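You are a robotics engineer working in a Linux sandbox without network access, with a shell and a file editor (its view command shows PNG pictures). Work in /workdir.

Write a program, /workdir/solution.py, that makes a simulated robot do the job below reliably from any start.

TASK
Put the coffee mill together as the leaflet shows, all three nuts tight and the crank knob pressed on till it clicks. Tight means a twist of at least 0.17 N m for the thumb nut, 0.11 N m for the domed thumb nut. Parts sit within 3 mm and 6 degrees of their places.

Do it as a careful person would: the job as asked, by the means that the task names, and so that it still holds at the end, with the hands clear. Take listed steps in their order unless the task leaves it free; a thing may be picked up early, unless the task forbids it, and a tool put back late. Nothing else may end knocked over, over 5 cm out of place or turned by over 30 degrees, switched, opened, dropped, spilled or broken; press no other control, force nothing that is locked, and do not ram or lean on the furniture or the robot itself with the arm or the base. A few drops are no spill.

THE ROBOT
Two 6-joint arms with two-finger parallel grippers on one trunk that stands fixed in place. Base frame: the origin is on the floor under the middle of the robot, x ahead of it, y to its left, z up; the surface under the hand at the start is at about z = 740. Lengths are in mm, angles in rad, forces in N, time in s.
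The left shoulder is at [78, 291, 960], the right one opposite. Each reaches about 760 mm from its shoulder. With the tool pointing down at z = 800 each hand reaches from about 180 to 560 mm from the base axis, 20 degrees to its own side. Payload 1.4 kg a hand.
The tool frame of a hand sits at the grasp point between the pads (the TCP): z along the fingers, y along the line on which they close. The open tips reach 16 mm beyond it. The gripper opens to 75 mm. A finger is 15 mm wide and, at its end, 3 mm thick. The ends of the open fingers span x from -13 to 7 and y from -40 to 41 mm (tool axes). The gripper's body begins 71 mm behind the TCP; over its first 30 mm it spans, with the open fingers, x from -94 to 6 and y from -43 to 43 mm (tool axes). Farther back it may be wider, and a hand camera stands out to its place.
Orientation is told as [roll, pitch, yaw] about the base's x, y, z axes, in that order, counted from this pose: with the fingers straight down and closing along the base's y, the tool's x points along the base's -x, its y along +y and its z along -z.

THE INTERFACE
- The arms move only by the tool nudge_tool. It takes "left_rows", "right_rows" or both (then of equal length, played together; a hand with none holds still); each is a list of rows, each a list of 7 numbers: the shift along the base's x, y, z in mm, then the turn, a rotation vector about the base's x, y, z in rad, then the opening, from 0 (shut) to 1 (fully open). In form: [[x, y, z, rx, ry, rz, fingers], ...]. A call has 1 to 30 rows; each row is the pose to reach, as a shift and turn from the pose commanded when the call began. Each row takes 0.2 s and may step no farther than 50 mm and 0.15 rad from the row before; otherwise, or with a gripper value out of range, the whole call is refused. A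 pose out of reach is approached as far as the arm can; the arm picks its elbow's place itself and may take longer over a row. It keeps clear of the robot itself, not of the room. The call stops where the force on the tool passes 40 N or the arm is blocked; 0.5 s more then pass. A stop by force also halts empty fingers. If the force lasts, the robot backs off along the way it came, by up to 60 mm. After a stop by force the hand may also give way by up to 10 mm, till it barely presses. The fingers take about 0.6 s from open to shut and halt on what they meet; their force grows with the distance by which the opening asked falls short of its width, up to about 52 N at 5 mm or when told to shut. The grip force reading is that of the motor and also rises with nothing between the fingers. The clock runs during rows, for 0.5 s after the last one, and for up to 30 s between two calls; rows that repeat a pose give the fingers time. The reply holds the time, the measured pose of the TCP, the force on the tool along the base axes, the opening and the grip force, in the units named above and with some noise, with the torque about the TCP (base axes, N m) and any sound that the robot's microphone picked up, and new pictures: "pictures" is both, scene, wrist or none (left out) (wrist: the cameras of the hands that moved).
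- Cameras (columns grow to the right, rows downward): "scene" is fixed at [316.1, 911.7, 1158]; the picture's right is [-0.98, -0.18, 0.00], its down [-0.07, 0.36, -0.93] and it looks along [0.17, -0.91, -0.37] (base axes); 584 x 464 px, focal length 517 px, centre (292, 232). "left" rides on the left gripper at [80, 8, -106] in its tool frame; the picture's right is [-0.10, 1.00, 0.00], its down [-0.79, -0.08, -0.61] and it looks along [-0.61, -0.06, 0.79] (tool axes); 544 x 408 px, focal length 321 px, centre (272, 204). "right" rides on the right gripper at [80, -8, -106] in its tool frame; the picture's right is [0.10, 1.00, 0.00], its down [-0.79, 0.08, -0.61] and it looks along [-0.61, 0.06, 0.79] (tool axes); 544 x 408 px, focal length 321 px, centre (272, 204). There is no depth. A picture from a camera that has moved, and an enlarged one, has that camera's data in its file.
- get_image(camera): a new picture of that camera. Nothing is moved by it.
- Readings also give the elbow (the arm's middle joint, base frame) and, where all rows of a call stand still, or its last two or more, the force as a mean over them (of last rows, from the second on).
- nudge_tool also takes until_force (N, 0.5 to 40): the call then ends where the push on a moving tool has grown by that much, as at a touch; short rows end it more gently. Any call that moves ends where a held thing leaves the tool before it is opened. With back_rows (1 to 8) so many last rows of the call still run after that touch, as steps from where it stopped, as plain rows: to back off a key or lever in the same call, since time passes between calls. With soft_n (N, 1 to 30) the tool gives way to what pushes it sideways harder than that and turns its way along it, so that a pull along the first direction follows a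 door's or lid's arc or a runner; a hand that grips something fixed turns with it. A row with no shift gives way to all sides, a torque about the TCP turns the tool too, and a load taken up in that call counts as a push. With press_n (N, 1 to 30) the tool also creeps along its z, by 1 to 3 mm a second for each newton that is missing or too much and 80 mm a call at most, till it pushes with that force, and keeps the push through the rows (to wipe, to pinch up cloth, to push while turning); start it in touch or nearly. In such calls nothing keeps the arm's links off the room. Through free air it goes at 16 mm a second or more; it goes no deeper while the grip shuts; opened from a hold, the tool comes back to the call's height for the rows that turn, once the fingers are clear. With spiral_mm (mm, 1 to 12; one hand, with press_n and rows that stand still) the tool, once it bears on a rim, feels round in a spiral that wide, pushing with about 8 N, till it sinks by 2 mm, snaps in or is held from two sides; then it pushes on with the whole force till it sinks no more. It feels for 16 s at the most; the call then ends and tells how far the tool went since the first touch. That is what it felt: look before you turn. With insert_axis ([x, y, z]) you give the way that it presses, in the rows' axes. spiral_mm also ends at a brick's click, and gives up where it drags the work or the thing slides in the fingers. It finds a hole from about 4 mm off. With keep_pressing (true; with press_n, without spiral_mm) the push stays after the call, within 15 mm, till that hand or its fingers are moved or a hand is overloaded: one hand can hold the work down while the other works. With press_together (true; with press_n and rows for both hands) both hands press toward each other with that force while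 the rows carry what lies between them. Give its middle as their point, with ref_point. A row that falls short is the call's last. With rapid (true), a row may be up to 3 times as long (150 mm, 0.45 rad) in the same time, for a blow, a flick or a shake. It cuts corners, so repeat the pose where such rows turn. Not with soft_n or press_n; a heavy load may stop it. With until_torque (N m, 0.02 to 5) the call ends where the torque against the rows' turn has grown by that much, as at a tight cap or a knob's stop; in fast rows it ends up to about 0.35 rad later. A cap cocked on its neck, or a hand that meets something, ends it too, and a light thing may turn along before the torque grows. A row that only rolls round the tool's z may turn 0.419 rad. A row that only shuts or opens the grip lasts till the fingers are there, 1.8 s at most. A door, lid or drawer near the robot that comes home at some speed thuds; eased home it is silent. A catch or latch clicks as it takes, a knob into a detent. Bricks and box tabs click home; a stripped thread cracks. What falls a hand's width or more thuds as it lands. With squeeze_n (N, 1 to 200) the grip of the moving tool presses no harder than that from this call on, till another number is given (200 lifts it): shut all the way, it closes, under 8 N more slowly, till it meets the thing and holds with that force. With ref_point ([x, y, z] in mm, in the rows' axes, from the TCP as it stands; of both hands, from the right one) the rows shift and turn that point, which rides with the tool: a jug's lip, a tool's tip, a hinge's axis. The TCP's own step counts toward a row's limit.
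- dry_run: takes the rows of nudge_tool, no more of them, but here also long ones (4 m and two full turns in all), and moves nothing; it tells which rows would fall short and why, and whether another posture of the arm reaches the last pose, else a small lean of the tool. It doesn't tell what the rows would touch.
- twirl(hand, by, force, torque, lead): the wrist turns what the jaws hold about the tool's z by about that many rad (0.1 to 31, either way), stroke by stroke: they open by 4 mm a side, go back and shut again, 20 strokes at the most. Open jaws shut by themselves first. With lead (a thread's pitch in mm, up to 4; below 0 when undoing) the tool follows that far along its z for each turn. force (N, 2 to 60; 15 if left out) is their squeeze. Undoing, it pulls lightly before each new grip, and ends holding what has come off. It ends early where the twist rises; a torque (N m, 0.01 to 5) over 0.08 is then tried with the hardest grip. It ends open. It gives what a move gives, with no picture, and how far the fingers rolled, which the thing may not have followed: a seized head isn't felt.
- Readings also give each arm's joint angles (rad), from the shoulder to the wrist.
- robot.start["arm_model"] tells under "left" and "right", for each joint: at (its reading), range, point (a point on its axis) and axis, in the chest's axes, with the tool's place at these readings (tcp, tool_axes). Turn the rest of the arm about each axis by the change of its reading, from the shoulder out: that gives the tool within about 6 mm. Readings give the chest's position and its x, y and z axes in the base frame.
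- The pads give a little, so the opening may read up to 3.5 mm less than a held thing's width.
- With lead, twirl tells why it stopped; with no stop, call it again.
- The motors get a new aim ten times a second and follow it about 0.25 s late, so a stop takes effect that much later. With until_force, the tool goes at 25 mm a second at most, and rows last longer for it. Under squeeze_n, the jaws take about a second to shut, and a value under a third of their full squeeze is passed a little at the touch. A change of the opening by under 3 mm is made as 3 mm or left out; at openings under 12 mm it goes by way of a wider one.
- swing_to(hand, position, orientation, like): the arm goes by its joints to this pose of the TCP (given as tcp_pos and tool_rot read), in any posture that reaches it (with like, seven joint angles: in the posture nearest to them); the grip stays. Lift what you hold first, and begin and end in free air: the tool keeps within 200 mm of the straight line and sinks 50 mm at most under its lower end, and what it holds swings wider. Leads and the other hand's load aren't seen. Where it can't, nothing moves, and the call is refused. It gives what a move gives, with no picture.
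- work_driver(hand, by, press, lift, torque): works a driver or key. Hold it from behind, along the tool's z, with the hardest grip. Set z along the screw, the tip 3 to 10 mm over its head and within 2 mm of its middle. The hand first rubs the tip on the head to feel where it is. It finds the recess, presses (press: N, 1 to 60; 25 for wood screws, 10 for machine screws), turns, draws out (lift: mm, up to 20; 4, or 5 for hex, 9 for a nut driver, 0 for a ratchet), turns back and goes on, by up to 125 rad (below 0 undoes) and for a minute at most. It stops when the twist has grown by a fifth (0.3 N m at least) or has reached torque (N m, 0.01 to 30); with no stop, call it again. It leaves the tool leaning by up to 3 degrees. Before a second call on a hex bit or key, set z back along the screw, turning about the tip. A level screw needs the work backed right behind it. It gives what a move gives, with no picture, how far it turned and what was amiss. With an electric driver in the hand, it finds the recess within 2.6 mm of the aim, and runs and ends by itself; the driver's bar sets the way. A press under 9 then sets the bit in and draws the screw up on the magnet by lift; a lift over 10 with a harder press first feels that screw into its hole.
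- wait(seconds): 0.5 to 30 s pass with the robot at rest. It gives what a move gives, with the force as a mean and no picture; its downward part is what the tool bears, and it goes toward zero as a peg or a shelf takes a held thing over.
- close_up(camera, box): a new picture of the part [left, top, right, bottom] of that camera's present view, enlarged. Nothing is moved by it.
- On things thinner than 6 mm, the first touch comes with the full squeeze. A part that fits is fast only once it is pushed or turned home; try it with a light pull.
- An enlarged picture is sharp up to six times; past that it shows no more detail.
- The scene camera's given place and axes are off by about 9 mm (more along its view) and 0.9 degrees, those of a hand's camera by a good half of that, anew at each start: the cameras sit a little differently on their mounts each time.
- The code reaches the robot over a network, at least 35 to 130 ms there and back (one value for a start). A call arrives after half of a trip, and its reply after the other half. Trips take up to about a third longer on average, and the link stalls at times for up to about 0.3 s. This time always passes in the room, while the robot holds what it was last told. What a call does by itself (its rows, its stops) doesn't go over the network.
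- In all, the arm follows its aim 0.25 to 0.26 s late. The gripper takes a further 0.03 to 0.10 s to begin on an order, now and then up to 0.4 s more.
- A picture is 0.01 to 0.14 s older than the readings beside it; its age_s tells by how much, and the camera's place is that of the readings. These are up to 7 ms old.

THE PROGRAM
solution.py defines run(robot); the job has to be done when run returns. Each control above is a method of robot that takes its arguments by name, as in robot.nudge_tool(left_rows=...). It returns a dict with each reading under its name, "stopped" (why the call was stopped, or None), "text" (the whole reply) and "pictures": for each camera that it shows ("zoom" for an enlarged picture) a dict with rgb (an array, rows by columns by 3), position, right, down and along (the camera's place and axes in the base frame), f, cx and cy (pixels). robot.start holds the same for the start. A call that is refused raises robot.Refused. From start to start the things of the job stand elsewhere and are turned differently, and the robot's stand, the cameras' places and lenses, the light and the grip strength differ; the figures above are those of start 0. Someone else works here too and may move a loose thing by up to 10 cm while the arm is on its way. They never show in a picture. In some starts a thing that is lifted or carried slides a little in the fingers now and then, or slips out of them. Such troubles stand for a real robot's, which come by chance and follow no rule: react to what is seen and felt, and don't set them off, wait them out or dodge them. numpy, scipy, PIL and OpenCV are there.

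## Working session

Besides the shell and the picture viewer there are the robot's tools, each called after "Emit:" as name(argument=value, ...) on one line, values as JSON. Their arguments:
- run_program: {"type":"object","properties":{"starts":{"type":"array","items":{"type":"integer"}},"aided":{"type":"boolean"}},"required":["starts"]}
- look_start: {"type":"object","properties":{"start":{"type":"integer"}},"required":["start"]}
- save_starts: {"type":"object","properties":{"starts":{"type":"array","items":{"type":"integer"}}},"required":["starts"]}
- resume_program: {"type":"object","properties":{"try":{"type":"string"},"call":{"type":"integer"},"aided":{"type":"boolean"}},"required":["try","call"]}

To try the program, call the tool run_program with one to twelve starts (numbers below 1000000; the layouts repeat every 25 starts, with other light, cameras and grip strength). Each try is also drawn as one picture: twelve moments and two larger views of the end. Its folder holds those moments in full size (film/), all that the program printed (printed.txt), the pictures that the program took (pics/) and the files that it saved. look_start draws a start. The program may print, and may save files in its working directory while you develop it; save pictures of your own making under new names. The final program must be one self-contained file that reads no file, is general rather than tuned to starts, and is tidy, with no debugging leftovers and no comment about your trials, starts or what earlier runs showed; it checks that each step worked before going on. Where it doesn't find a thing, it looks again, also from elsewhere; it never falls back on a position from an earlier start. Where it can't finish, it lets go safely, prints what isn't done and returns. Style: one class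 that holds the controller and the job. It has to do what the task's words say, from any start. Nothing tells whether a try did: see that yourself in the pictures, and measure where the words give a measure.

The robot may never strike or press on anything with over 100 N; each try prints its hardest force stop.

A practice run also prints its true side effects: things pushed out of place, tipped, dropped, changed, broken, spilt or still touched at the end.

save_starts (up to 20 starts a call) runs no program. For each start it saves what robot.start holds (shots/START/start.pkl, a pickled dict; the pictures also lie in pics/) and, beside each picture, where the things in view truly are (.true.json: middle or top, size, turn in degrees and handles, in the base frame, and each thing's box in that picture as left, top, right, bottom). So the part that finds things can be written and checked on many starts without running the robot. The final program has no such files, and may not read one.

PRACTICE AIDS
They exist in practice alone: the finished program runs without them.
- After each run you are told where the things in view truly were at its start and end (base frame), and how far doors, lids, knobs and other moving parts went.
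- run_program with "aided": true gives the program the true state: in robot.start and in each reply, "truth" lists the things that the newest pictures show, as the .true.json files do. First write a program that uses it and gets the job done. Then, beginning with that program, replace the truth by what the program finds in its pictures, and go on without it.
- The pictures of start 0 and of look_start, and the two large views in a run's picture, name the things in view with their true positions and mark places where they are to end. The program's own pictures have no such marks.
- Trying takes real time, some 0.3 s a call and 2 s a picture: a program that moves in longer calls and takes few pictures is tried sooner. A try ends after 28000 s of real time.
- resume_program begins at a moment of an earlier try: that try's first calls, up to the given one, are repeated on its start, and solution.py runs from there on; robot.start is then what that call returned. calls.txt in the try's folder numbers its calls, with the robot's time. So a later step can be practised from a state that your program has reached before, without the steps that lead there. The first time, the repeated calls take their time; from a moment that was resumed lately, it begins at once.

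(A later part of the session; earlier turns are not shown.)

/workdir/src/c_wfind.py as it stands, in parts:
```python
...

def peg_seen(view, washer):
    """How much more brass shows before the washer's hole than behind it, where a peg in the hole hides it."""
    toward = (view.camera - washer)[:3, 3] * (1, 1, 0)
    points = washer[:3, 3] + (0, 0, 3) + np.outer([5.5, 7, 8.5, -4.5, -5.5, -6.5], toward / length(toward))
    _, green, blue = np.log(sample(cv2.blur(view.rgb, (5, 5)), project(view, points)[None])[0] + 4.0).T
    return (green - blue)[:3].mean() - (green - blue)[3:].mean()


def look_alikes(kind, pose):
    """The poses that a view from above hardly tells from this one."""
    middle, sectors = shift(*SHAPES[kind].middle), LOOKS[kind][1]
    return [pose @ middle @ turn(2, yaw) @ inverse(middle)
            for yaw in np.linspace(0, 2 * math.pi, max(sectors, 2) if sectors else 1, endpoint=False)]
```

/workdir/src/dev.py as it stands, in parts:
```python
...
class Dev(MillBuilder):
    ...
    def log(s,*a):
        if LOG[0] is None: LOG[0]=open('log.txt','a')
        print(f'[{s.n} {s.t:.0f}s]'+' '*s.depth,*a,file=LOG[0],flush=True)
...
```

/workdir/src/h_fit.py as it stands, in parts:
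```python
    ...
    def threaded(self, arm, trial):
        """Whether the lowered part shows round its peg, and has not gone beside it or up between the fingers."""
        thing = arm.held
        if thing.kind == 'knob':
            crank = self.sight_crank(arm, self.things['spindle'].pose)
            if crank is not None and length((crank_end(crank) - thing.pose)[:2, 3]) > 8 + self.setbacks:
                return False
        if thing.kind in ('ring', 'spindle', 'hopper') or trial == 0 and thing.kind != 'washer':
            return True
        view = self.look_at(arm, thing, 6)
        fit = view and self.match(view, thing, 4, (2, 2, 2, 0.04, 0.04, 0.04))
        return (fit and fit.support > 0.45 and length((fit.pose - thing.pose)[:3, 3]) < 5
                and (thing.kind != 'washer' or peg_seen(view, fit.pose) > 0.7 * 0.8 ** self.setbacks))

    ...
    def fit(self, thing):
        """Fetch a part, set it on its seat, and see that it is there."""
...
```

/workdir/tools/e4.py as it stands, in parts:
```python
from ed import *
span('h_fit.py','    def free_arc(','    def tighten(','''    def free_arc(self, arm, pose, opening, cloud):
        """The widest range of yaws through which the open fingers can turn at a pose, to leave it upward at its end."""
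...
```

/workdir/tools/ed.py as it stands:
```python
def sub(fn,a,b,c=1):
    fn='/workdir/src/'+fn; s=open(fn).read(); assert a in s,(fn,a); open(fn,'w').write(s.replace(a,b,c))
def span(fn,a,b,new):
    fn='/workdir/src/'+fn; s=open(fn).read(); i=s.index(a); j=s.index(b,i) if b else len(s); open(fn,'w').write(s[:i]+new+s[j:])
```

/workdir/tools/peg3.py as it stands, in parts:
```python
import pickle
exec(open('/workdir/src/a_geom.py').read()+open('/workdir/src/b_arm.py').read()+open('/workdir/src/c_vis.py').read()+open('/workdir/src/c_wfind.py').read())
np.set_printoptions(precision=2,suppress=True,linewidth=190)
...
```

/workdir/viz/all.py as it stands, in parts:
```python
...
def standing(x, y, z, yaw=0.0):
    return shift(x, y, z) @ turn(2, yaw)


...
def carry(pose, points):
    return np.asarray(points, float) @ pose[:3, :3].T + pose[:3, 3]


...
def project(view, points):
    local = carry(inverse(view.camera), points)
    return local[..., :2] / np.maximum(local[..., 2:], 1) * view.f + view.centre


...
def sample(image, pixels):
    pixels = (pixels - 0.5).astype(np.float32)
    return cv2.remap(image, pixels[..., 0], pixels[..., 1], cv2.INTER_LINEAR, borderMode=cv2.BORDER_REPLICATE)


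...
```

```bash
cd /workdir && cat src/g_carry.py
```

```text
    # ------------------------------------------------------------ choosing grasps and places

    def ease(self, arm, pose, opening, cloud):
        """How well a pose of the hand suits the arm, keeps off the cloud and sees the table; -inf if it will not do."""
        angles, room = self.solve(arm, pose)
        low, spot, eye = pose[2, 3] < 850, np.r_[pose[:2, 3], TABLE + 5], carry(pose, arm.mount[:3, 3])
        blind = low and behind_platform(spot, eye)
        if room < 0.03 + 0.04 * self.caution or blind and self.caution > 0.3:
            return -math.inf
        gap = self.clearance(arm, pose, opening, cloud)
        if gap < 1 + 3 * self.caution:
            return -math.inf
        return min(gap, 12) + 20 * min(room, 0.3) - abs(angles[5]) - 6 * (blind or low and crosses(spot, eye, cloud))

    def judge(self, thing, cloud, grasps=None):
        """A function that rates each arm with each grasp for a list of the thing's poses, on top of earlier ratings."""
        grasps, known = grasps or GRIPS[thing.kind].grasps, {}

        def worst(arm, grasp, poses):
            least = math.inf
            for pose in poses:
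                hand = pose @ grasp.pose
                key = arm.side, (hand.round(2) + 0.0).tobytes()
                if key not in known:
                    known[key] = self.ease(arm, hand, grasp.opening, cloud)
                least = min(least, known[key])
                if least == -math.inf:
                    break
            return least - grasp.handicap / 2

        def rate(poses, earlier=0.0):
            ratings = np.zeros((2, len(grasps))) + earlier
            for side, index in zip(*np.nonzero(ratings > -math.inf)):
                ratings[side, index] += worst(self.arms[side], grasps[index], poses)
            return ratings

        return rate

    def choose(self, scores):
        """The index of the best score, or None; after setbacks, good scores take turns."""
        scores = np.asarray(scores)
        scores = scores + self.dice.normal(size=scores.shape) * (min(self.setbacks, 2) + 5 * (1 - self.caution))
        return np.unravel_index(scores.argmax(), scores.shape) if scores.max() > -math.inf else None

    def foreseen(self, name, site):
        """Points on all that will be about when a part is due, if the case stands at the site by then."""
        earlier = [self.things[other] for other in list(FITTINGS)[:list(FITTINGS).index(name)]]
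        return np.concatenate([self.cloud(self.things[name], *earlier)]
                              + [carry(site @ FITTINGS[other.name].seat, other.shape.skin) for other in earlier])

    def prospects(self, thing, site):
        """The ratings for taking a part when it is due, and those for then fitting it in each of its turns."""
        judge = self.judge(thing, self.foreseen(thing.name, site))
        taking = judge(lift_from(upright(thing.pose)))
        return taking, np.array([judge(way, taking) for way in ways_in(thing.name, site)])

    def giving(self, thing, site, cloud):
        """The ratings for fitting a part, by one of its good grasps, to a case at the site."""
        judge, good = self.judge(thing, cloud), np.where(GRIPS[thing.kind].good, 0, -math.inf)
        return np.max([judge(way, good) for way in ways_in(thing.name, site)], 0)

    def site_for(self, thing):
        """Where the case will stand when the part is due."""
        return self.sites.get('dock' if thing.name == 'drawer' else 'site', upright(self.things['case'].pose))

    def free_places(self, thing):
        """For each of the free spots out of the case's way, the handiest first, a thing's poses there."""
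        shape, tree = thing.shape, cKDTree(self.cloud(thing)[:, :2])
        turns = np.array([turn(2, yaw) @ shift(*-shape.middle[:2]) for yaw in FITTINGS['case'].turns])
        spots = level_grid(WHOLE_TABLE, TABLE, 12).reshape(-1, 3)
        inner = min((shape.high - shape.low)[:2]) / 2
        spots = spots[(self.on_bench(spots) > 0) & (tree.query(spots[:, :2])[0] > inner + 12)]
        rims = spots[:, None, None] + [carry(pose, shape.outline) for pose in turns]
        gaps = np.where((self.on_bench(rims) > -25) & (rims[..., 0] > 182) & (rims[..., 0] < self.back - 10),
                        tree.query(rims[..., :2])[0], 0)
        for name, zone in (('dock', DOCK_ZONE[:1] if thing.name == 'drawer' else DOCK_ZONE), ('site', SITE_ZONE)):
            if name in self.sites and not (name == 'site' and thing.name == 'drawer'):
                gaps[in_zone(zone, self.sites[name], rims, 4)] = 0
        gaps = gaps.min(2)
        reach = np.linalg.norm((spots - self.arms[0].foot[:3, 3])[:, :2], axis=1)
        costs = (np.maximum(reach - 400, 0) + 0.3 * np.linalg.norm(spots - thing.pose[:3, 3], axis=1)
                 - 4 * np.minimum(gaps.max(1), 45))
        kept, roomy = [], gaps > 7 + 7 * self.caution
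        for index in np.argsort(costs):
            if roomy[index].any() and all(length(spots[index] - spot) > 30 for spot in kept):
                kept.append(spots[index])
                yield shift(*spots[index]) @ turns[roomy[index]]

    def on_bench(self, points):
        """How far inside the stretch of table that the parts were found on the points lie."""
        return -(points[..., :2] @ self.bench[:, :2].T + self.bench[:, 2]).max(-1)

    def easiest(self, arm, ways, opening, cloud):
        """The index of the best of several ways, each a list of hand poses; early ones are preferred."""
        index = self.choose([min(self.ease(arm, pose, opening, cloud) for pose in way) - 0.25 * rank
                             for rank, way in enumerate(ways)])
        return index and index[0]

    # ------------------------------------------------------------ carrying

    def holding(self, arm, pose):
        """The hand's pose that puts the held thing at this one."""
        return pose @ inverse(arm.grasp)

    def aimed(self, arm, pose):
        """The pose at which the held thing must seem to be, to be at this one."""
        hand = self.holding(arm, pose)
        heading = turn(2, heading_of(hand))[:3, 0]
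        pitch = math.asin(hand[:3, 2] @ heading) / DEG
        return shift(*-heading * np.interp(pitch, *SHORTFALL.get(arm.held.kind, ([0], [0])))) @ pose

    def withdraw(self, arm):
        """Leave a tight place by the way that was noted on going in, leaning the hand if its wrist needs that."""
        if arm.retreat is not None:
            retreat, arm.retreat = arm.retreat, None
            across = np.cross((retreat - arm.foot)[:3, 3], (0, 0, 1))
            goals = [displaced(retreat, np.r_[0, 0, 0, lean * across / length(across)])
                     for lean in (0, 0.05, -0.05, 0.1, -0.1, 0.2, 0.3)]
            self.go(arm, next((goal for goal in goals if self.line(arm, self.hand(arm), goal, 8)), retreat), 8)

    def grips(self, arm, width):
        return max(1.5, width - 6) < arm.opening < width + 4

    def vantage(self, arm, thing, hover, opening):
        """The hand's pose over a thing, turned about it as far as is needed for the camera to see it."""
        middle, cloud = standing(*thing.pose[:3, 3]), self.cloud()
        for angle, height in itertools.product((0, 30, -30, 60, -60, 90, -90, 135, -135, 180), (0, 50)):
            pose = raised(middle @ turn(2, angle * DEG) @ inverse(middle) @ hover, height)
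            if ((angle == height == 0 or self.ease(arm, pose, opening, cloud) > -math.inf)
                    and len(self.showing(arm, thing, pose, opening)[1].pixels) > 35):
                return pose
        return hover

    def straddle(self, arm, thing):
        """Bring the open fingers evenly to both sides of a thing that one of them alone would push off its perch."""
        for trial in range(4):
            pose = self.sight(arm, thing, 5)
            aside = 0.0 if pose is None else (inverse(self.hand(arm)) @ pose)[1, 3]
            if abs(aside) < 1.5:
                return
            self.go(arm, self.hand(arm) @ shift(y=aside * (1 + 0.2 * trial)), 2)

    def pick(self, arm, thing, grasp):
        height = max(45, thing.shape.high[2] - GRIPS[thing.kind].tip + 15)
        hover = raised(resting(thing.pose) @ grasp.pose, height)
        vantage = self.vantage(arm, thing, hover, grasp.opening)
        self.park(self.other(arm))
        self.travel(arm, vantage, grasp.opening)
        self.review(arm)
        self.locate(arm, thing)
        if thing.kind in ('hopper', 'crank') and thing.host is None:
            self.check_turn(arm, thing)
        pose = resting(thing.pose)
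        goal = raised(pose @ grasp.pose, 0 if thing.host else max(0.0, 0.5 - GRIPS[thing.kind].tip))
        if height > 45 or not np.allclose(vantage, hover):
            self.travel(arm, raised(goal, height))
        arm.retreat = raised(goal, height)
        self.go(arm, raised(goal, 20), 8)
        self.arrive(arm, goal)
        if thing.kind == 'washer':
            self.straddle(arm, thing)
        thing.handled, arm.retreat = True, raised(goal, 45)
        self.grip(arm, 0, squeeze_n=8)
        self.grip(arm, 0, squeeze_n=200)
        if not self.grips(arm, grasp.width):
            self.grip(arm, grasp.opening)
            raise Setback(f'the fingers missed the {thing.name}')
        arm.held, arm.grip, arm.origin = thing, grasp, (pose, thing.host)
        arm.grasp = inverse(self.hand(arm)) @ pose
        arm.retreat = shift(max(0.0, 180 - carry(pose, thing.shape.outline)[:, 0].min())) @ arm.retreat
        self.bear(arm, sum(WEIGHTS.get(member.kind, 0.1) for member in self.family(thing)))
        self.withdraw(arm)
        self.sight_held(arm)

    def let_go(self, arm, pose, host=None, lift=45):
        """Open the fingers on a thing that now stands at this pose, and lift the hand off it."""
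        self.bear(arm, 0.0)
        thing, arm.held, arm.retreat = arm.held, None, raised(self.hand(arm), lift)
        self.put(thing, pose, host)
        self.grip(arm, arm.grip.opening)
        self.withdraw(arm)

    def touch_down(self, arm, pose, exactly):
        """Lower the held thing till it stands at the pose; tells if it got there."""
        if exactly:
            self.arrive(arm, self.holding(arm, raised(pose, 5)))
        else:
            self.go(arm, self.holding(arm, raised(pose, 8)), 8)
        for depth in (4, 8) if arm.held.kind == 'case' else (2, 6):
            self.go(arm, self.holding(arm, raised(pose, -depth)), 3, touching=True)
            height = (self.hand(arm) @ arm.grasp - pose)[2, 3]
            if height < 4:
                break
        return height < 8 + 2 * self.setbacks

    def set_down(self, arm, pose, host=None):
        thing = arm.held
        self.travel(arm, self.holding(arm, raised(pose, 40)))
        with contextlib.suppress(Setback):
            self.sight_held(arm)
        arm.retreat = self.hand(arm)
        block = self.sight(arm, host) if host and thing.kind == 'washer' else None
        if block is not None:
            pose = self.aimed(arm, standing(*(block @ ON_THE_BLOCK['washer'])[:3, 3], yaw_of(pose)))
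        if not (self.lower(arm, pose, 0.0) if thing.kind == 'spindle' else self.touch_down(arm, pose, bool(host))):
            raise Setback(f'the {thing.name} does not get down to its place')
        self.let_go(arm, pose, host)
        if len(self.showing(arm, thing, self.hand(arm), arm.opening)[1].pixels) > 35:
            self.locate(arm, thing)

    def put_back(self, arm):
        """Set the held thing down where it was taken or, if the hand cannot do that any more, on a free spot."""
        (origin, host), cloud = arm.origin, self.cloud(arm.held)
        spots = () if host or fallen(origin) else itertools.islice(self.free_places(arm.held), 12)
        for poses in itertools.chain([[origin]], spots):
            index = self.easiest(arm, [[self.holding(arm, place) for place in lift_from(pose)] for pose in poses],
                                 arm.grip.opening, cloud)
            if index is not None:
                return self.set_down(arm, poses[index], host)
        self.set_down(arm, origin, host)

    def plan_relay(self, thing):
        """The arm, the grasp and a free spot from which a part can then be fitted with a steep hand; or None."""
        rule, site = GRIPS[thing.kind], self.site_for(thing)
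        cloud = self.foreseen(thing.name, site)
        now, later = self.judge(thing, self.cloud(thing)), self.judge(thing, cloud)
        taking, onward = now(lift_from(upright(thing.pose))), self.giving(thing, site, cloud)
        options = []
        for tried, poses in enumerate(self.free_places(thing)):
            if len(options) == 4 or options and tried > 10:
                break
            if any(scores.max() > -math.inf and length((poses[0] - arm.foot)[:2, 3]) < 620
                   for arm, scores in zip(self.arms, taking)):
                seconds = [later(lift_from(pose), onward).max() for pose in poses]
                scores = np.array([now(lift_from(pose), taking + second) for pose, second in zip(poses, seconds)])
                index = self.choose(scores)
                if index:
                    options.append((scores[index] - 1.5 * len(options), poses[index[0]], *index[1:]))
        if options:
            _, pose, side, grasp = max(options, key=lambda option: option[0])
            return self.arms[side], rule.grasps[grasp], pose

    def relay(self, thing):
        plan = self.plan_relay(thing)
        if plan is None:
            raise DeadEnd(f'neither hand can take the {thing.name} to a free spot')
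        arm, grasp, pose = plan
        self.pick(arm, thing, grasp)
        self.set_down(arm, pose)

    def turn_up(self, thing):
        """Set a fallen part down on a free spot, as near to upright as a hand can turn it in one go."""
        grasps, lean = waist_grasps(thing.kind), lean_of(thing.pose) / DEG
        if lean > 160:
            self.put(thing, tipped(thing.kind, standing(*thing.pose[:3, 3], self.dice.uniform(-0.7, 0.7)), 180))
        judge = self.judge(thing, self.cloud(thing), grasps)
        taking, spots = judge(lift_from(resting(thing.pose))), list(itertools.islice(self.free_places(thing), 6))
        for tilt, places in itertools.product((0, 10, *STANCES[thing.kind][1][1:]), spots):
            goals = [tipped(thing.kind, place, tilt) for place in places]
            index = tilt < lean + 10 and self.choose([judge(lift_from(goal), taking) for goal in goals])
            if index:
                self.pick(self.arms[index[1]], thing, grasps[index[2]])
                return self.set_down(self.arms[index[1]], goals[index[0]])
        raise DeadEnd(f'neither hand can stand the {thing.name} up')

    def stand_up(self, thing):
        for _ in range(4):
            self.turn_up(thing)
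            if not fallen(thing.pose):
                return
        raise Setback(f'the {thing.name} does not stay upright')

    def fetch(self, thing):
        """Pick a part up so that it can be fitted; returns the arm and the part's turn on its seat."""
        rule = GRIPS[thing.kind]
        for relayed in (False, True):
            scores = self.prospects(thing, upright(self.things['case'].pose))[1] - awkwardness(thing.name)
            if relayed or thing.host or self.setbacks % 2 or scores[..., rule.good].max() > -math.inf:
                index = self.choose(scores)
                if index:
                    self.pick(self.arms[index[1]], thing, rule.grasps[index[2]])
                    return self.arms[index[1]], FITTINGS[thing.name].turns[index[0]]
            if relayed or thing.host:
                raise DeadEnd(f'neither hand can take the {thing.name} to its seat')
            self.relay(thing)

    # ------------------------------------------------------------ standing the case where both hands can work

    def in_the_way(self, pose, zone):
        return [thing for thing in self.loose() if thing.name != 'case'
                and in_zone(zone, pose, carry(thing.pose, thing.shape.outline)).any()]

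    def movable(self):
        """The names of the loose parts that a hand can take as things are."""
        return {thing.name for thing in self.loose() if thing.kind in GRIPS
                and self.judge(thing, self.cloud(thing))(lift_from(upright(thing.pose))).max() > -math.inf}

    def rank_places(self, places, zone, movable, cleared=()):
        """Of the (cost, pose) places, those that the case could get, by their cost with the clearing added."""
        ranked = []
        for cost, pose in places:
            if pose is self.things['case'].pose or (self.on_bench(pose[:3, 3]) > 25
                                                    and carry(pose, SHAPES['case'].outline)[:, 0].max() < self.back):
                things = self.in_the_way(pose, zone)
                if zone is DOCK_ZONE:
                    things = [thing for thing in things
                              if thing.name != 'drawer' or thing in self.in_the_way(pose, zone[:1])]
                if all(thing.name in movable for thing in things):
                    cost += sum(0.7 + (thing.shape.reach / 45) ** 2 for thing in things if thing.name not in cleared)
                    ranked.append((cost + 0.3 * self.setbacks * self.dice.random(), pose))
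        return [upright(pose) for _, pose in sorted(ranked, key=lambda place: place[0])]

    def case_move(self, start, goal, zone):
        """The ratings for carrying the case between two poses, once the zone at the goal is cleared."""
        case = self.things['case']
        if self.same_place(start, goal):
            return np.zeros(1)
        judge = self.judge(case, self.cloud(case, *self.in_the_way(goal, zone)))
        return judge([raised(start, 60), raised(start, 5), raised(goal, 60), raised(goal, 5)])

    def same_place(self, a, b):
        return length((a - b)[:2, 3]) < 6 and abs(wrapped(yaw_of(a) - yaw_of(b))) < 3 * DEG

    def site_flaws(self, site, movable, enough):
        """How many steps could not be done with the case at the site; the count stops once it is enough."""
        case, seat = self.things['case'], FITTINGS['drawer'].seat
        cloud = np.r_[self.cloud(*self.parts()), carry(site, case.shape.skin)]
        end = crank_end(site @ FITTINGS['crank'].seat @ turn(1, 6 * DEG))
        flaws = 2 * sum(self.easiest(self.arms[1], [[end @ pose, end @ pose @ shift(z=-50)] for pose in poses],
                                     opening, cloud) is None for poses, opening in ((CRANK_CAGES, 50), (KNOB_PINCHES, 70)))
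        flaws += (0.5 if self.drawer_gap() < DRAWER_SHUT else 9) * (self.push_for(site @ seat, np.eye(4), cloud) is None)
        flaws += self.giving(self.things['crank'], site, cloud).max() == -math.inf
        if flaws < enough and self.things['drawer'].host:
            flaws += 9 * (self.case_move(upright(case.pose), site, SITE_ZONE).max() == -math.inf)
        for thing in self.parts():
            if flaws < enough and thing.name not in movable | {'case', 'drawer'} and not thing.lost:
                taking, giving = self.prospects(thing, site)
                flaws += (giving if thing.host else taking).max() == -math.inf
        return flaws

    def choose_site(self, movable):
        """A pose for the case at which the left hand reaches the spindle's top and the right hand the crank."""
        case = self.things['case']

        def strain(pose):
            left, right = (length((pose - arm.foot)[:2, 3]) for arm in self.arms)
            return max((left - 335) / 42, (right - 500) / (80 - 20 * self.caution),
                       abs(wrapped(yaw_of(pose) + 110 * DEG)) / 0.55, 0)

        poses = [standing(x, y, TABLE, yaw * DEG) for x in range(320, 441, 12) for y in range(50, 221, 12)
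                 for yaw in range(-134, -85, 8)]
        places = [(strain(pose) ** 2 + (pose is not case.pose), pose) for pose in poses + [case.pose]
                  if strain(pose) < 1]
        tried, best, least = [], None, 9
        for site in self.rank_places(places, SITE_ZONE, movable):
            if least and len(tried) < 25 and all(
                    length(twist_between(site, other) * (1, 1, 1, 0, 0, 120)) > 25 for other in tried):
                tried.append(site)
                flaws = self.site_flaws(site, movable, least)
                if flaws < least:
                    best, least = site, flaws
        if best is None:
            raise DeadEnd('there is no place for the case that both hands reach')
        return best

    def choose_dock(self, site, movable):
        """A pose for the case, on its way to the site, at which the drawer can be put in."""
        case, drawer = self.things['case'], self.things['drawer']
        places = [(0, case.pose), (0.2, site)] + [
            (1.2 + length((x, y)) / 200, standing(*near[:2, 3] + (x, y), TABLE, yaw * DEG))
            for near in (case.pose, site) for x in range(-60, 61, 20) for y in range(-60, 61, 20)
            for yaw in range(0, 360, 15)]
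        cleared = {thing.name for thing in self.in_the_way(site, SITE_ZONE)} - {'drawer'}
        for dock in self.rank_places(places, DOCK_ZONE, movable, cleared):
            cloud = np.r_[self.cloud(case, drawer, *self.in_the_way(dock, DOCK_ZONE)), carry(dock, case.shape.skin)]
            if (self.giving(drawer, dock, cloud).max() > -math.inf
                    and self.push_for(dock @ FITTINGS['drawer'].seat, DRAWER_END, cloud)
                    and self.case_move(upright(case.pose), dock, DOCK_ZONE).max() > -math.inf
                    and self.case_move(dock, site, SITE_ZONE).max() > -math.inf and self.drawer_reaches(dock, site)):
                return dock
        raise DeadEnd('there is no place for the case with room for the drawer')

    def drawer_reaches(self, dock, site):
        """Whether the drawer can be brought to a case at the dock, if need be by way of a free spot."""
        case, drawer = self.things['case'], self.things['drawer']
        self.sites = {'site': site, 'dock': dock}
        if drawer in self.in_the_way(dock, DOCK_ZONE[:1]):
            return self.plan_relay(drawer) is not None
        now, case.pose = case.pose, dock
        reaches = (self.prospects(drawer, dock)[1][..., GRIPS['drawer'].good].max() > -math.inf
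                   or self.plan_relay(drawer) is not None)
        case.pose = now
        return reaches

    def stand_case(self, goal, zone, things):
        """Put the given things out of the way, and the case at the goal."""
        case = self.things['case']
        for thing in things:
            self.relay(thing)
        if not self.same_place(case.pose, goal):
            index = self.choose(self.case_move(upright(case.pose), goal, zone))
            if index is None:
                raise DeadEnd('neither hand can carry the case')
            self.pick(self.arms[index[0]], case, GRIPS['case'].grasps[index[1]])
            self.set_down(self.arms[index[0]], goal)

    def dock_case(self):
        movable = self.movable()
        site = self.choose_site(movable)
        dock = self.choose_dock(site, movable)
        under = self.in_the_way(dock, DOCK_ZONE[:1])
        self.stand_case(dock, DOCK_ZONE, [thing for thing in self.in_the_way(dock, DOCK_ZONE)
                                          if thing.name != 'drawer' or thing in under])

    def settle_case(self):
        """Stand the case at its site, having moved the parts that would be under it or hard to get at."""
        movable = self.movable()
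        site = self.choose_site(movable)
        self.sites = {'site': site}
        near = self.in_the_way(site, SITE_ZONE)
        self.stand_case(site, SITE_ZONE, [
            thing for thing in self.loose() if thing in near or thing.name in movable - {'case'}
            and self.judge(thing, self.foreseen(thing.name, site))(lift_from(upright(thing.pose))).max() == -math.inf])
        self.sites = {}
```

```bash
cd /workdir && cat > /tmp/p1.py <<'EOF'
from ed import *
span('c_wfind.py','def peg_seen(','def look_alikes','''def peg_seen(view, washer):
    """Above 1 if a peg stands in the washer's hole: it breaks the ring behind the hole, and leaves the near rim brass."""
    facing, rgb = standing(*washer[:3, 3], math.atan2(*(view.camera - washer)[1::-1, 3])), cv2.blur(view.rgb, (3, 3))

    def colours(line):
        points = carry(facing, [[(x, y, z) for x, z in line] for y in (-4.7, -1.5, 0, 1.5, 4.7)])
        return np.log(sample(rgb, project(view, points)) + 4.0)

    far, near = colours([(x, 2.8) for x in np.linspace(-7, -4.5, 6)]), colours([(9.6, z) for z in (1, 1.5, 2)])
    broken = min(np.linalg.norm(far[1:4] - far[side], axis=2).mean() for side in (0, 4))
    return min(broken / 0.45, (near[1:4, :, 1] - near[1:4, :, 2]).mean() / 0.7)


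''')
sub('h_fit.py',"peg_seen(view, fit.pose) > 0.7 * 0.8 ** self.setbacks","peg_seen(view, fit.pose) > 0.8 ** self.setbacks")
EOF
PYTHONPATH=/workdir/tools python /tmp/p1.py; cat src/f_find.py; cat src/dev.py
```

```text
    # ------------------------------------------------------------ looking

    def look(self, arm, picture=None):
        """A view from the hand's camera: of the given picture, or of a new one."""
        picture = picture or self.call('get_image', camera=arm.side)['pictures'][arm.side]
        arm.readings = joint_angles(arm.foot, camera_pose(picture) @ inverse(arm.mount))[0]
        view = make_view(picture, self.hand(arm) @ camera_mount(arm), self.hand(arm), arm.opening)
        view.arm, view.readings, view.push, view.slop = arm, arm.readings.copy(), arm.push.copy(), np.zeros(6)
        return view

    def showing(self, arm, thing, hand, opening):
        """The camera's view, and the edge points of a thing that it would show, with the hand at a pose."""
        lens = make_view(self.robot.start['pictures'][arm.side], hand @ camera_mount(arm), hand, opening)
        others = self.scenery(thing)
        return lens, outline(lens, self.body(thing), thing.pose, others, spacing=2)

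    def look_at(self, arm, thing, margin):
        """A view enlarged to what should show of a thing, with a margin (mm); None if little should show."""
        lens, edge = self.showing(arm, thing, self.hand(arm), arm.opening)
        if len(edge.pixels) < 10:
            return None
        low, high = edge.pixels.min(0) - margin * edge.scale, edge.pixels.max(0) + margin * edge.scale
        half = lens.size / 2 * np.clip(((high - low) / lens.size).max(), 0.2, 1)
        middle = np.clip((low + high) / 2, half, lens.size - half)
        window = [int(v) for v in (*(middle - half), *(middle + half))]
        return self.look(arm, self.call('close_up', camera=arm.side, box=window)['pictures']['zoom'])

    def match(self, view, thing, radius, spread, widths=(4, 3, 2, 0.8), starts=24):
        """Fit a thing with its riders to the view, within `radius` mm of where it is thought to be."""
        others, body = self.scenery(thing), self.body(thing)
        return refine(view, body, seek(view, body, thing.pose, radius, others), spread, others, widths, thing.pose, starts)

    def sight(self, arm, thing, radius=10, spread=None):
        """The pose at which a close look shows a thing, or None."""
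        view = self.look_at(arm, thing, radius + 2)
        if view is None:
            return None
        if arm.held and arm.held.kind == 'hopper':
            spread = HIDDEN_CASE
        fit = self.match(view, thing, radius, spread or DOUBTS.get(thing.kind, STANDING))
        return fit.pose if fit.support > 0.45 else None

    def sight_among(self, arm, thing, poses, spread):
        """The pose at which a look shows a part that can slide or swing through the given poses, or None."""
        view = self.look_at(arm, thing, max(length(carry(pose, thing.shape.middle) - carry(thing.pose, thing.shape.middle))
                                            for pose in poses) + 10)
        if view is None:
            return None
        others, body = self.scenery(thing), self.body(thing)
        fits = [refine(view, body, pose, spread, others, (3,)) for pose in poses]
        fits.sort(key=lambda fit: -(fit.support - 0.3) * math.sqrt(fit.count))
        fits = [refine(view, body, fit.pose, spread, others, (3, 2, 0.8), starts=24) for fit in fits[:3]]
        fit = max(fits, key=lambda fit: (fit.support - 0.3) * math.sqrt(fit.count))
        return fit.pose if fit.support > 0.5 else None

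    def sight_stance(self, arm, thing, radius):
        """The pose at which a close look shows a round part, standing or fallen over, or None."""
        view, body, others = self.look_at(arm, thing, radius + 10), self.body(thing), self.scenery(thing)
        if view is None:
            return None
        fit = self.match(view, thing, radius, LYING if fallen(thing.pose) else STANDING)
        if fit.support < 0.8:
            waist, tilts = STANCES[thing.kind]
            place = standing(*carry(thing.pose, (0, 0, waist)), heading_of(thing.pose))
            poses = [tipped(thing.kind, place @ turn(2, heading * DEG), tilt)
                     for tilt in tilts for heading in range(0, 360, 15 if tilt % 180 else 360)]
            rough = [refine(view, body, seek(view, body, pose, radius + 8, others), LYING, others, (3,)) for pose in poses]
            fits = [refine(view, body, rival.pose, LYING, others, (3, 2, 0.8), starts=24)
                    for rival in sorted(rough, key=lambda rival: -rival.support)[:6]]
            best = max(fits, key=lambda rival: rival.support - 0.08 * fallen(rival.pose))
            if best.support > max(0.7, fit.support + 0.08):
                fit = best
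        return fit.pose if fit.support > 0.5 else None

    def locate(self, arm, thing, radius=10):
        """Correct a thing's place by a close look; it is lost if it is not there."""
        radius += min(8 * self.doubts(thing, thing.pose), 24)
        pose = (self.sight_stance if thing.kind in STANCES and not thing.host else self.sight)(arm, thing, radius)
        if pose is None:
            self.lose(thing)
            raise Setback(f'the {thing.name} is not where it was')
        thing.lost, before = False, thing.pose
        self.put(thing, pose, thing.host)
        if length((pose - before)[:3, 2]) > 0.4:
            raise Setback(f'the {thing.name} has tipped')

    def check_turn(self, arm, thing):
        """See that the hopper's holes, or the crank's ends, lie as they are thought to."""
        view, others = self.look_at(arm, thing, 5), self.scenery(thing)
        poses = look_alikes(thing.kind, thing.pose)[:2]
        marks = [holes_seen([view], pose, others) / 4 if thing.kind == 'hopper'
                 else refine(view, self.body(thing), pose, DOUBTS['crank'], others).support for pose in poses]
        if marks[1] > marks[0] + 0.05:
            self.put(thing, poses[1])
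            raise Setback(f'the {thing.name} lies the other way round')

    def sight_held(self, arm):
        """See how the thing lies between the fingers, in which it may have slid or tipped."""
        thing = arm.held
        body, others = self.body(thing), self.scenery(thing)
        tip = 0.015 if thing.kind == 'spindle' else 0.07
        spread = 4, 4, 2.5, tip, tip, 0.06 if thing.kind in ('case', 'drawer', 'spindle', 'hopper', 'crank') else 1e-3
        view = self.look_at(arm, thing, 9)
        fits = [(self.match(view, thing, 6, spread), 0.0)] if view else []
        if view and fits[0][0].support < 0.8:
            fits += [(refine(view, body, view.tool @ turn(axis, angle) @ arm.grasp, spread, others, (4, 2, 0.8),
                             thing.pose, 24), 0.015) for axis in (0, 1) for angle in (-tip, tip)]
        if all(fit.support < 0.55 for fit, _ in fits):
            view = self.look_at(arm, thing, 35)
            fits += [(refine(view, body, raised(view.tool @ turn(1, angle) @ arm.grasp, -drop), spread, others,
                             (4, 2, 0.8), starts=24), 0.1)
                     for drop in range(0, 37, 4) for angle in (-0.15, 0, 0.15) if view]
        fits = [(fit.support - handicap, fit.pose) for fit, handicap in fits if fit.support - handicap > 0.45]
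        if not fits:
            raise Setback(f'the {thing.name} does not show in the hand as it should')
        arm.grasp = inverse(self.hand(arm)) @ max(fits, key=lambda fit: fit[0])[1]

    def review(self, arm):
        """Check that the things in the hand camera's view are still where they were."""
        view = self.look(arm)
        for thing in self.loose():
            if not thing.lost and not self.doubts(thing, thing.pose):
                fit = self.match(view, thing, 6, (5, 5, 3, 0.02, 0.02, 0.05), (3, 2), 1)
                if fit.count >= 25 and fit.support < 0.35:
                    self.lose(thing)
        if self.disturbed:
            raise Setback('something has been moved')

    # ------------------------------------------------------------ taking stock

    def tour(self, arm, offset=0.0):
        """Views of the table from a round of places."""
        with contextlib.suppress(Setback):
            self.park(self.other(arm))
        views = []
        for bearing, radius, yaw, pitch, opening in VIEWPOINTS[arm.side]:
            place = standing(*arm.foot[:2, 3], 990, (bearing + offset) * DEG) @ shift(radius)
            try:
                self.travel(arm, place @ pointing(yaw * DEG, pitch * DEG), opening, rest=2)
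            except Setback:
                continue
            views.append(self.look(arm))
        return views

    def survey(self):
        """Calibrate the arms and find all things."""
        views = [self.look(arm, self.robot.start['pictures'][arm.side]) for arm in self.arms]
        for arm in self.arms:
            views += self.tour(arm)
        self.take_stock(views)
        self.widen_bench()
        self.disturbed = any(thing.lost for thing in self.loose())

    def widen_bench(self):
        """Note the stretch of table that things have been found on, and how far back it goes."""
        self.seen += [carry(thing.pose, thing.shape.outline)[:, :2] for thing in self.loose()
                      if not thing.lost and not thing.handled]
        hull = ConvexHull(np.concatenate(self.seen))
        self.bench, self.back = hull.equations, hull.max_bound[0] + 10

    def search(self):
        """Look over the table, from other places each time, for the lost things; else they may be on their block."""
        views, offset = [], self.dice.uniform(-15, 15)
        lost = [thing for thing in self.loose() if thing.lost and thing.kind in LOOKS]
        for arm in sorted(self.arms, key=lambda arm: -arm.sign * sum(thing.pose[1, 3] for thing in lost)):
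            if any(thing.lost for thing in lost):
                views += self.tour(arm, offset)
                for thing in lost:
                    if thing.lost:
                        self.find(thing, views)
        for name, seat in ON_THE_BLOCK.items():
            if self.things[name].lost:
                self.put(self.things[name], self.things['block'].pose @ seat, self.things['block'])
        self.widen_bench()
        self.disturbed = False

    def take_stock(self, views):
        for arm in self.arms:
            arm.fingers = fit_mount([view for view in views if view.arm is arm and view.opening > 15], arm.mount)
            arm.calibration[11:] = arm.fingers.twist
        self.calibrate(views, [])
        self.calibrate(views, [sighting for kind in ('lid', 'hopper', 'ring', 'wheel', 'drawer')
                               for sighting in self.landmark(kind, views)])
        self.enlist(views, ('lid', 'hopper', 'case', 'drawer', 'ring', 'wheel'), 15)
        self.enlist(views, ('rack', 'block', 'knob', 'first nut', 'second nut', 'bush', 'crank', 'dome'), 5)
        self.enlist(views, [thing.name for thing in self.loose() if thing.lost or LOOKS[thing.kind][1]], 5)

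    def enlist(self, views, names, radius):
        """Find the named things afresh, and calibrate by all that shows within `radius` mm of its place."""
        for name in names:
            thing = self.add(name, shift(z=-1e3))
            if name == 'block':
                for rider, seat in ON_THE_BLOCK.items():
                    self.put(self.add(rider, thing.pose), thing.pose @ seat, thing)
            self.find(thing, views)
        fits = [(view, thing, self.match(view, thing, radius, (8, 8, 4, 0.02, 0.02, 0.05), (4, 2.5, 1.5), 1))
                for view in views for thing in self.loose() if not thing.lost and thing.kind != 'rack']
        self.calibrate(views, [found for found in fits if found[2].support > 0.7 and found[2].count > 20])
        for thing in self.loose():
            self.put(thing, thing.pose)

    def landmark(self, kind, views):
        """Sightings of one thing in single views, which need no calibration."""
        fits = []
        for view in views:
            score, pose = vote([view], kind, count=1)[0]
            fit = refine(view, alone(SHAPES[kind]), pose, (15, 15, 15, 0.05, 0.05, 0.08), widths=(5, 3, 2))
            if score > 0.45 and fit.support > 0.72:
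                fits.append((view, fit))
        groups = [[(view, fit) for view, fit in fits if length((fit.pose - centre.pose)[:2, 3]) < 75]
                  for _, centre in fits]
        group = max(groups, key=lambda group: sum(fit.support for _, fit in group), default=[])
        mark = Record(kind='lid' if kind == 'hopper' else kind)
        for _, fit in group:
            mark.pose = standing(*fit.pose[:2, 3], TABLE, yaw_of(fit.pose))
        return [(view, mark, fit) for view, fit in group]

    def stray(self, thing, pose):
        """By how much a place lies too far from the other parts to be likely for this one."""
        if self.seen:
            return -self.on_bench(pose[:3, 3]) - 60
        company = [length((pose - other.pose)[:2, 3]) for other in self.loose()
                   if other is not thing and other.kind in GRIPS and not other.lost]
        return min(company) - 140 if len(company) > 4 else 0

    def find(self, thing, views):
        """Put a thing where the views show it best; it counts as lost while that is in doubt."""
        others = self.scenery(thing, *[other for other in self.things.values() if other.lost])
        body, hopper = self.body(thing), self.things.get('hopper')
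        top = hopper if hopper and hopper.host is thing else thing
        height = (top.pose - thing.pose)[2, 3]
        places = [(score - 0.1 * self.doubts(thing, pose) - np.clip(self.stray(thing, pose), 0, 150) / 500,
                   raised(pose, -height)) for score, pose in vote(views, top.kind, others, z=TABLE + height)]
        rated = []
        for score, pose in places:
            for option in look_alikes(thing.kind, pose) if score > max(rival for rival, _ in places) - 0.15 else ():
                fits = [refine(view, body, option, (3, 3, 1.5, 0.01, 0.01, 0.04), others, (4,)) for view in views]
                support = sum(fit.support * fit.count for fit in fits) / (10 + sum(fit.count for fit in fits))
                if thing.kind == 'case':
                    support += 0.6 * opening_seen(views, option, others) if len(body) == 1 else 0
                    support += 0.15 * math.cos(yaw_of(option) - yaw_of(thing.pose)) if self.seen else 0
                if thing.kind == 'hopper':
                    support += 0.1 * holes_seen(views, option, others)
                rated.append((score + support, option))
        score, pose = max(rated, key=lambda option: option[0])
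        rivals = [rival for rival, option in rated if thing.kind == 'case' and option is not pose
                  or length(carry(option, thing.shape.middle) - carry(pose, thing.shape.middle)) > 30]
        self.put(thing, pose)
        thing.lost = score < LOOKS[thing.kind][2] or thing.kind in GRIPS and thing.kind != 'nut' and max(
            rivals, default=0) > score - 0.08
        return rated

    def calibrate(self, views, sightings):
        """Adjust the arms' calibrations and the things' places until the (view, thing, fit) sightings agree."""
        things = list(dict.fromkeys(thing for _, thing, _ in sightings))
        columns, size = {}, 0
        for group, count in ((self.arms, 17), (things, 3), (views, 6)):
            for item in group:
                columns[item], size = np.arange(size, size + count), size + count
        measured = []
        for view, thing, fit in sightings:
            axes = both_axes(view.camera[:3, :3])
            measured.append((view, thing, inverse(view.camera) @ fit.pose,
                             loosened(axes.T @ fit.information @ axes, (0.25, 0.25, 0.8, 0.003, 0.003, 0.002))))

        def frames_of(view):
            return joint_frames(true_foot(view.arm), link_angles(view.arm, view.readings, view.push) + view.slop)

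        def hold(index, stiffness, miss):
            normal[np.ix_(index, index)] += stiffness
            pull[index] -= stiffness @ miss

        for tolerance in (1e5, 3000, 300, 30, 12, 12):
            normal, pull = np.eye(size) * 1e-6, np.zeros(size)
            for arm in self.arms:
                hold(columns[arm], np.diag(CALIBRATION_SPREAD ** -2), arm.calibration - CALIBRATION_MEAN)
                hold(columns[arm][11:], arm.fingers.information, arm.calibration[11:] - arm.fingers.twist)
            for view in views:
                hold(columns[view], np.eye(6) / 0.0017 ** 2, view.slop)
            for view, thing, relative, information in measured:
                frames = frames_of(view)
                camera = frames[-1] @ camera_mount(view.arm)
                seen, axes = camera @ relative, both_axes(camera[:3, :3])
                is_round = not LOOKS[thing.kind][1]
                miss = twist_between(standing(*thing.pose[:3, 3], yaw_of(seen)) if is_round else thing.pose, seen)
                joints = joint_effects(frames, seen[:3, 3])
                effects = np.c_[rigid_effects(frames[0][:3, 3], np.eye(3), seen[:3, 3])[:, :5], joints,
                                rigid_effects(camera[:3, 3], frames[-1][:3, :3], seen[:3, 3]),
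                                -np.eye(6)[:, [0, 1, 5]] * (1, 1, not is_round), joints]
                weight = axes @ information @ axes.T
                weight /= 1 + miss @ weight @ miss / tolerance
                index = np.r_[columns[view.arm], columns[thing], columns[view]]
                normal[np.ix_(index, index)] += effects.T @ weight @ effects
                pull[index] -= effects.T @ weight @ miss
            step = np.linalg.solve(normal, pull)
            for arm in self.arms:
                arm.calibration = arm.calibration + step[columns[arm]]
            for view in views:
                view.slop = view.slop + step[columns[view]]
            for thing in things:
                x, y, yaw = step[columns[thing]]
                thing.pose = displaced(thing.pose, np.array([x, y, 0, 0, 0, yaw]))
        for view in views:
            view.tool = frames_of(view)[-1]
            view.camera = view.tool @ camera_mount(view.arm)


# ================= dev harness =================
import pickle, time, os, re, traceback
import sys, types
sys.modules['devmod']=types.ModuleType('devmod'); sys.modules['devmod'].Record=Record; Record.__module__='devmod'
np.set_printoptions(precision=1,suppress=True,linewidth=190)
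TN={'coffee mill case':'case','mill drawer':'drawer','grinding ring':'ring','spindle':'spindle','hopper':'hopper','hopper lid':'lid','bush':'bush','setting wheel':'wheel','crank':'crank','washer':'washer','thumb nut':'nut','domed thumb nut':'dome','crank knob':'knob'}
def tpose(t):
    T=standing(*t['centre'][:2],t['foot_top_z'][0],t['yaw']*DEG)
    return T@shift(-41.6,0,0) if t['name']=='crank' else T
def ps(T): return f"({T[0,3]:.1f},{T[1,3]:.1f},{T[2,3]:.1f} y{yaw_of(T)/DEG:.1f} t{T[0,2]/DEG:.1f},{T[1,2]/DEG:.1f})"
def hs(T): return f"({T[0,3]:.0f},{T[1,3]:.0f},{T[2,3]:.0f} y{math.atan2(-T[0,1],T[1,1])/DEG:.0f} p{math.acos(min(1,-T[2,2]))/DEG:.0f})"
def drawn(view,items,others=()):
    im=view.rgb[...,::-1].copy()
    for p in outline(view,items,np.eye(4),others,7).pixels: cv2.circle(im,(int(p[0]*16-8),int(p[1]*16-8)),12,(0,255,0),-1,cv2.LINE_AA,4)
    return im
def packed(p): return {**p,'rgb':cv2.imencode('.png',np.asarray(p['rgb']))[1]}
LOG=[None]
class Dev(MillBuilder):
    n=0; t=0; depth=0; quiet=False
    def __init__(s,robot):
        s.truth={}; super().__init__(robot); s.note(robot.start); s.cpu=time.process_time()
    def log(s,*a):
        if LOG[0] is None: LOG[0]=open('log.txt','a')
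        print(f'[{s.n} {s.t:.0f}s]'+' '*s.depth,*a,file=LOG[0],flush=True)
    def note(s,r):
        seen={}
        for t in r.get('truth') or ():
            if t['name'] in TN: seen.setdefault(TN[t['name']],{})[tuple(t['centre'])]=t
        for k,v in seen.items(): s.truth[k]=(s.n,list(v.values()))
    def tr(s,name):
        n,l=s.truth.get(name.split()[-1],(0,[]))
        return f'T@{s.n-n}'+''.join(f"({t['centre'][0]:.0f},{t['centre'][1]:.0f},{t['foot_top_z'][0]:.0f} y{t['yaw']:.0f} t{t['tilt']:.0f})" for t in l)
    def call(s,control,**a):
        try: r=super().call(control,**a)
        except Setback as e: s.log('REFUSED',e); raise
        s.n+=1; s.t=r.get('time_s',s.t); s.last={k:v for k,v in r.items() if k!='pictures'}; s.note(r)
        extra=[l for l in r['text'].split('\n') if not re.match(r'(left|right)_|time_s|chest|(left|right) joints allow|truth|stops so far',l) and l.strip()] if control not in('close_up','get_image','dry_run') else []
        if r.get('stopped') or extra: s.log('!!',control,r.get('stopped'),str(extra)[:300])
        return r
    def save(s,tag):
        d={k:v for k,v in vars(s).items() if k!='robot'}; st=getattr(s,'start0',None) or s.robot.start
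        d['start0']={'pictures':{k:{**p,'rgb':np.zeros_like(p['rgb'])} for k,p in st['pictures'].items()}}
        pickle.dump(d,open(f'ck_{s.n:04d}_{tag}.pkl','wb'))
    @classmethod
    def load(c,robot,fn):
        s=c.__new__(c); s.caution=1.0; vars(s).update(pickle.load(open(fn,'rb')))
        class R:
            start=s.start0
            def __getattr__(self,k): return getattr(robot,k)
        s.robot=R(); return s
    def sight_among(s,arm,thing,poses,spread):
        p=super().sight_among(arm,thing,poses,spread)
        s.log('scan',arm.side[0],thing.name,p is not None and (ps(p),(inverse(thing.host.pose)@p)[:3,3]),s.tr(thing.name))
        if s.lastview is not None: cv2.imwrite(f'v{s.n:04d}_scan_{thing.kind}.jpg',drawn(s.lastview,[(sh,(thing.pose if p is None else p)@q) for sh,q in s.body(thing)],s.scenery(thing)),[1,80])
        s.lastview=None; return p
    def look_at(s,*a):
        v=super().look_at(*a); Dev.lastview=v; vars(s).pop('lastview',None); return v
    def match(s,view,thing,radius,spread,widths=(4,3,2,.8),starts=24):
        f=super().match(view,thing,radius,spread,widths,starts)
        if len(widths)==4:
            d=twist_between(thing.pose,f.pose)*[1,1,1,57,57,57]
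            s.log('see',view.arm.side[0],thing.name+('*' if view.arm.held is thing else ''),f'{f.support:.2f}/{f.count}','d',d,ps(f.pose),s.tr(thing.name))
            cv2.imwrite(f'v{s.n:04d}_{thing.kind}.jpg',drawn(view,[(sh,f.pose@p) for sh,p in s.body(thing)],s.scenery(thing)),[1,80])
        elif len(widths)==2 and f.count>=20 and f.support<.5:
            s.log('review',thing.name,f'{f.support:.2f}/{f.count}',ps(thing.pose),s.tr(thing.name))
            cv2.imwrite(f'v{s.n:04d}_review_{thing.kind}.jpg',drawn(view,s.scenery()),[1,80])
        return f
    def find(s,t,views):
        r=super().find(t,views); s.log('find',t.name,'/'.join(f'{x*100:.0f}' for x in sorted([x[0] for x in r],reverse=True)[:3]),'LOST' if t.lost else '',ps(t.pose),s.tr(t.name)); return r
    def take_stock(s,views):
        s.keep(views,'survey'); super().take_stock(views)
    def keep(s,views,tag):
        st=s.robot.start
        pickle.dump(dict(start={**{k:v for k,v in st.items() if k!='pictures'},'pictures':{k:packed(p) for k,p in st['pictures'].items()}},truth=[t for n,l in s.truth.values() for t in l]+(st.get('truth') or []),
            log=[dict(side=v.arm.side,pic=packed(v.picture),push=v.push,opening=v.opening) for v in views]),open(tag+'.pkl','wb'))
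    def look(s,arm,picture=None):
        picture=picture or s.call('get_image',camera=arm.side)['pictures'][arm.side]
        v=super().look(arm,picture); v.picture=picture; return v
    def attempt(s,thing,step):
        s.save(thing.name.replace(' ','')); s.log('=====',thing.name,f'cpu {time.process_time()-s.cpu:.0f}')
        def logged(t):
            try: return step(t)
            except Setback as e: s.log('SETBACK',thing.name,e,'<',' '.join(f.name for f in traceback.extract_tb(e.__traceback__)[1:] if f.name!='wrapper')); raise
            except Exception: s.log('CRASH',traceback.format_exc()); raise
        return super().attempt(thing,logged)
    def follow(s,arm,poses,**k):
        r=super().follow(arm,poses,**k)
        if k.get('rapid') and k.get('touching'): s.log('stroke',f'Tz {arm.twist} op {arm.opening}',hs(s.hand(arm)))
        return r
    def arrive(s,arm,goal):
        send=s.send
        def logged(a,aims,o,**k):
            r=send(a,aims,o,**k); s.log('arrive',len(aims),(goal-s.hand(arm))[:3,3]); return r
        s.send=logged
        try: super().arrive(arm,goal)
        finally: del s.send
    def withdraw(s,arm):
        if not(arm.held and arm.retreat is not None): return super().withdraw(arm)
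        goal=s.solve(arm,arm.retreat)[0]; super().withdraw(arm); w=arm.weight; arm.weight=1; p=s.sag(arm,arm.aim); arm.weight=w
        s.log('weigh',arm.held.kind,w,'miss',(goal-s.angles(arm))*1e3,'perN',p*1e3)
    def sight_held(s,arm):
        super().sight_held(arm); s.scenery(); s.log('held',ps(arm.held.pose))
    def offset(s,arm,pose):
        o=super().offset(arm,pose)
        if getattr(s,'lastoff',None)!=s.n: s.log('at',o)
        s.lastoff=s.n; return o
    def grip(s,arm,opening,**k):
        r=super().grip(arm,opening,**k)
        if opening==0 and k.get('squeeze_n')!=30: s.log('grip',arm.side[0],k,arm.opening,hs(s.hand(arm)))
        return r
    def scene(s,p,r=110):
        c=s.robot.start['pictures']['scene']; Y=np.array([c['right'],c['down'],c['along']])@(np.array(p)-c['position']); u,v=Y[:2]/Y[2]*c['f']+[c['cx'],c['cy']]; w=r*c['f']/Y[2]
        s.call('close_up',camera='scene',box=[int(max(0,u-w*1.26)),int(max(0,v-w)),int(min(584,u+w*1.26)),int(min(464,v+w))])
def traced(name,show=None,result=None):
    def wrapper(s,*a,**k):
        if show: s.log(name,show(s,*a,**k))
        s.depth+=1
        try: r=getattr(MillBuilder,name)(s,*a,**k)
        finally: s.depth-=1
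        if result: s.log(name,'->',result(r))
        return r
    setattr(Dev,name,wrapper)
traced('pick',lambda s,arm,t,g:f'{arm.side} {t.name} {hs(t.pose@g.pose)}')
traced('set_down',lambda s,arm,p,h=None:ps(p))
traced('let_go',lambda s,arm,*a:hs(s.hand(arm)))
traced('turn_up',lambda s,t:f'{t.name} {ps(t.pose)} lean {lean_of(t.pose)/DEG:.0f}'); traced('sight_stance',None,lambda p:p is not None and f'{ps(p)} lean {lean_of(p)/DEG:.0f}')
traced('relay',lambda s,t:t.name)
traced('search',lambda s:[t.name for t in s.things.values() if t.lost])
traced('choose_site',None,ps); traced('choose_dock',None,ps)
traced('slide_on',lambda s,arm,m,w,t:f'{w} {hs(s.hand(arm))}',str); traced('lower',lambda s,*a:'',str)
traced('caught',None,str); traced('threaded',None,str); traced('rise',None,lambda r:r and round(r,1)); traced('sight_drawer',None,lambda r:round(r,1)); traced('free_arc',None,lambda r:np.array(r)/DEG)
for name in('shut_drawer','tighten','take_crank','press_knob','confirm','tidy_up','put_drawer_in'): traced(name,lambda s,*a:'')
traced('touch_down',None,str); traced('straddle',lambda s,*a:'')
```

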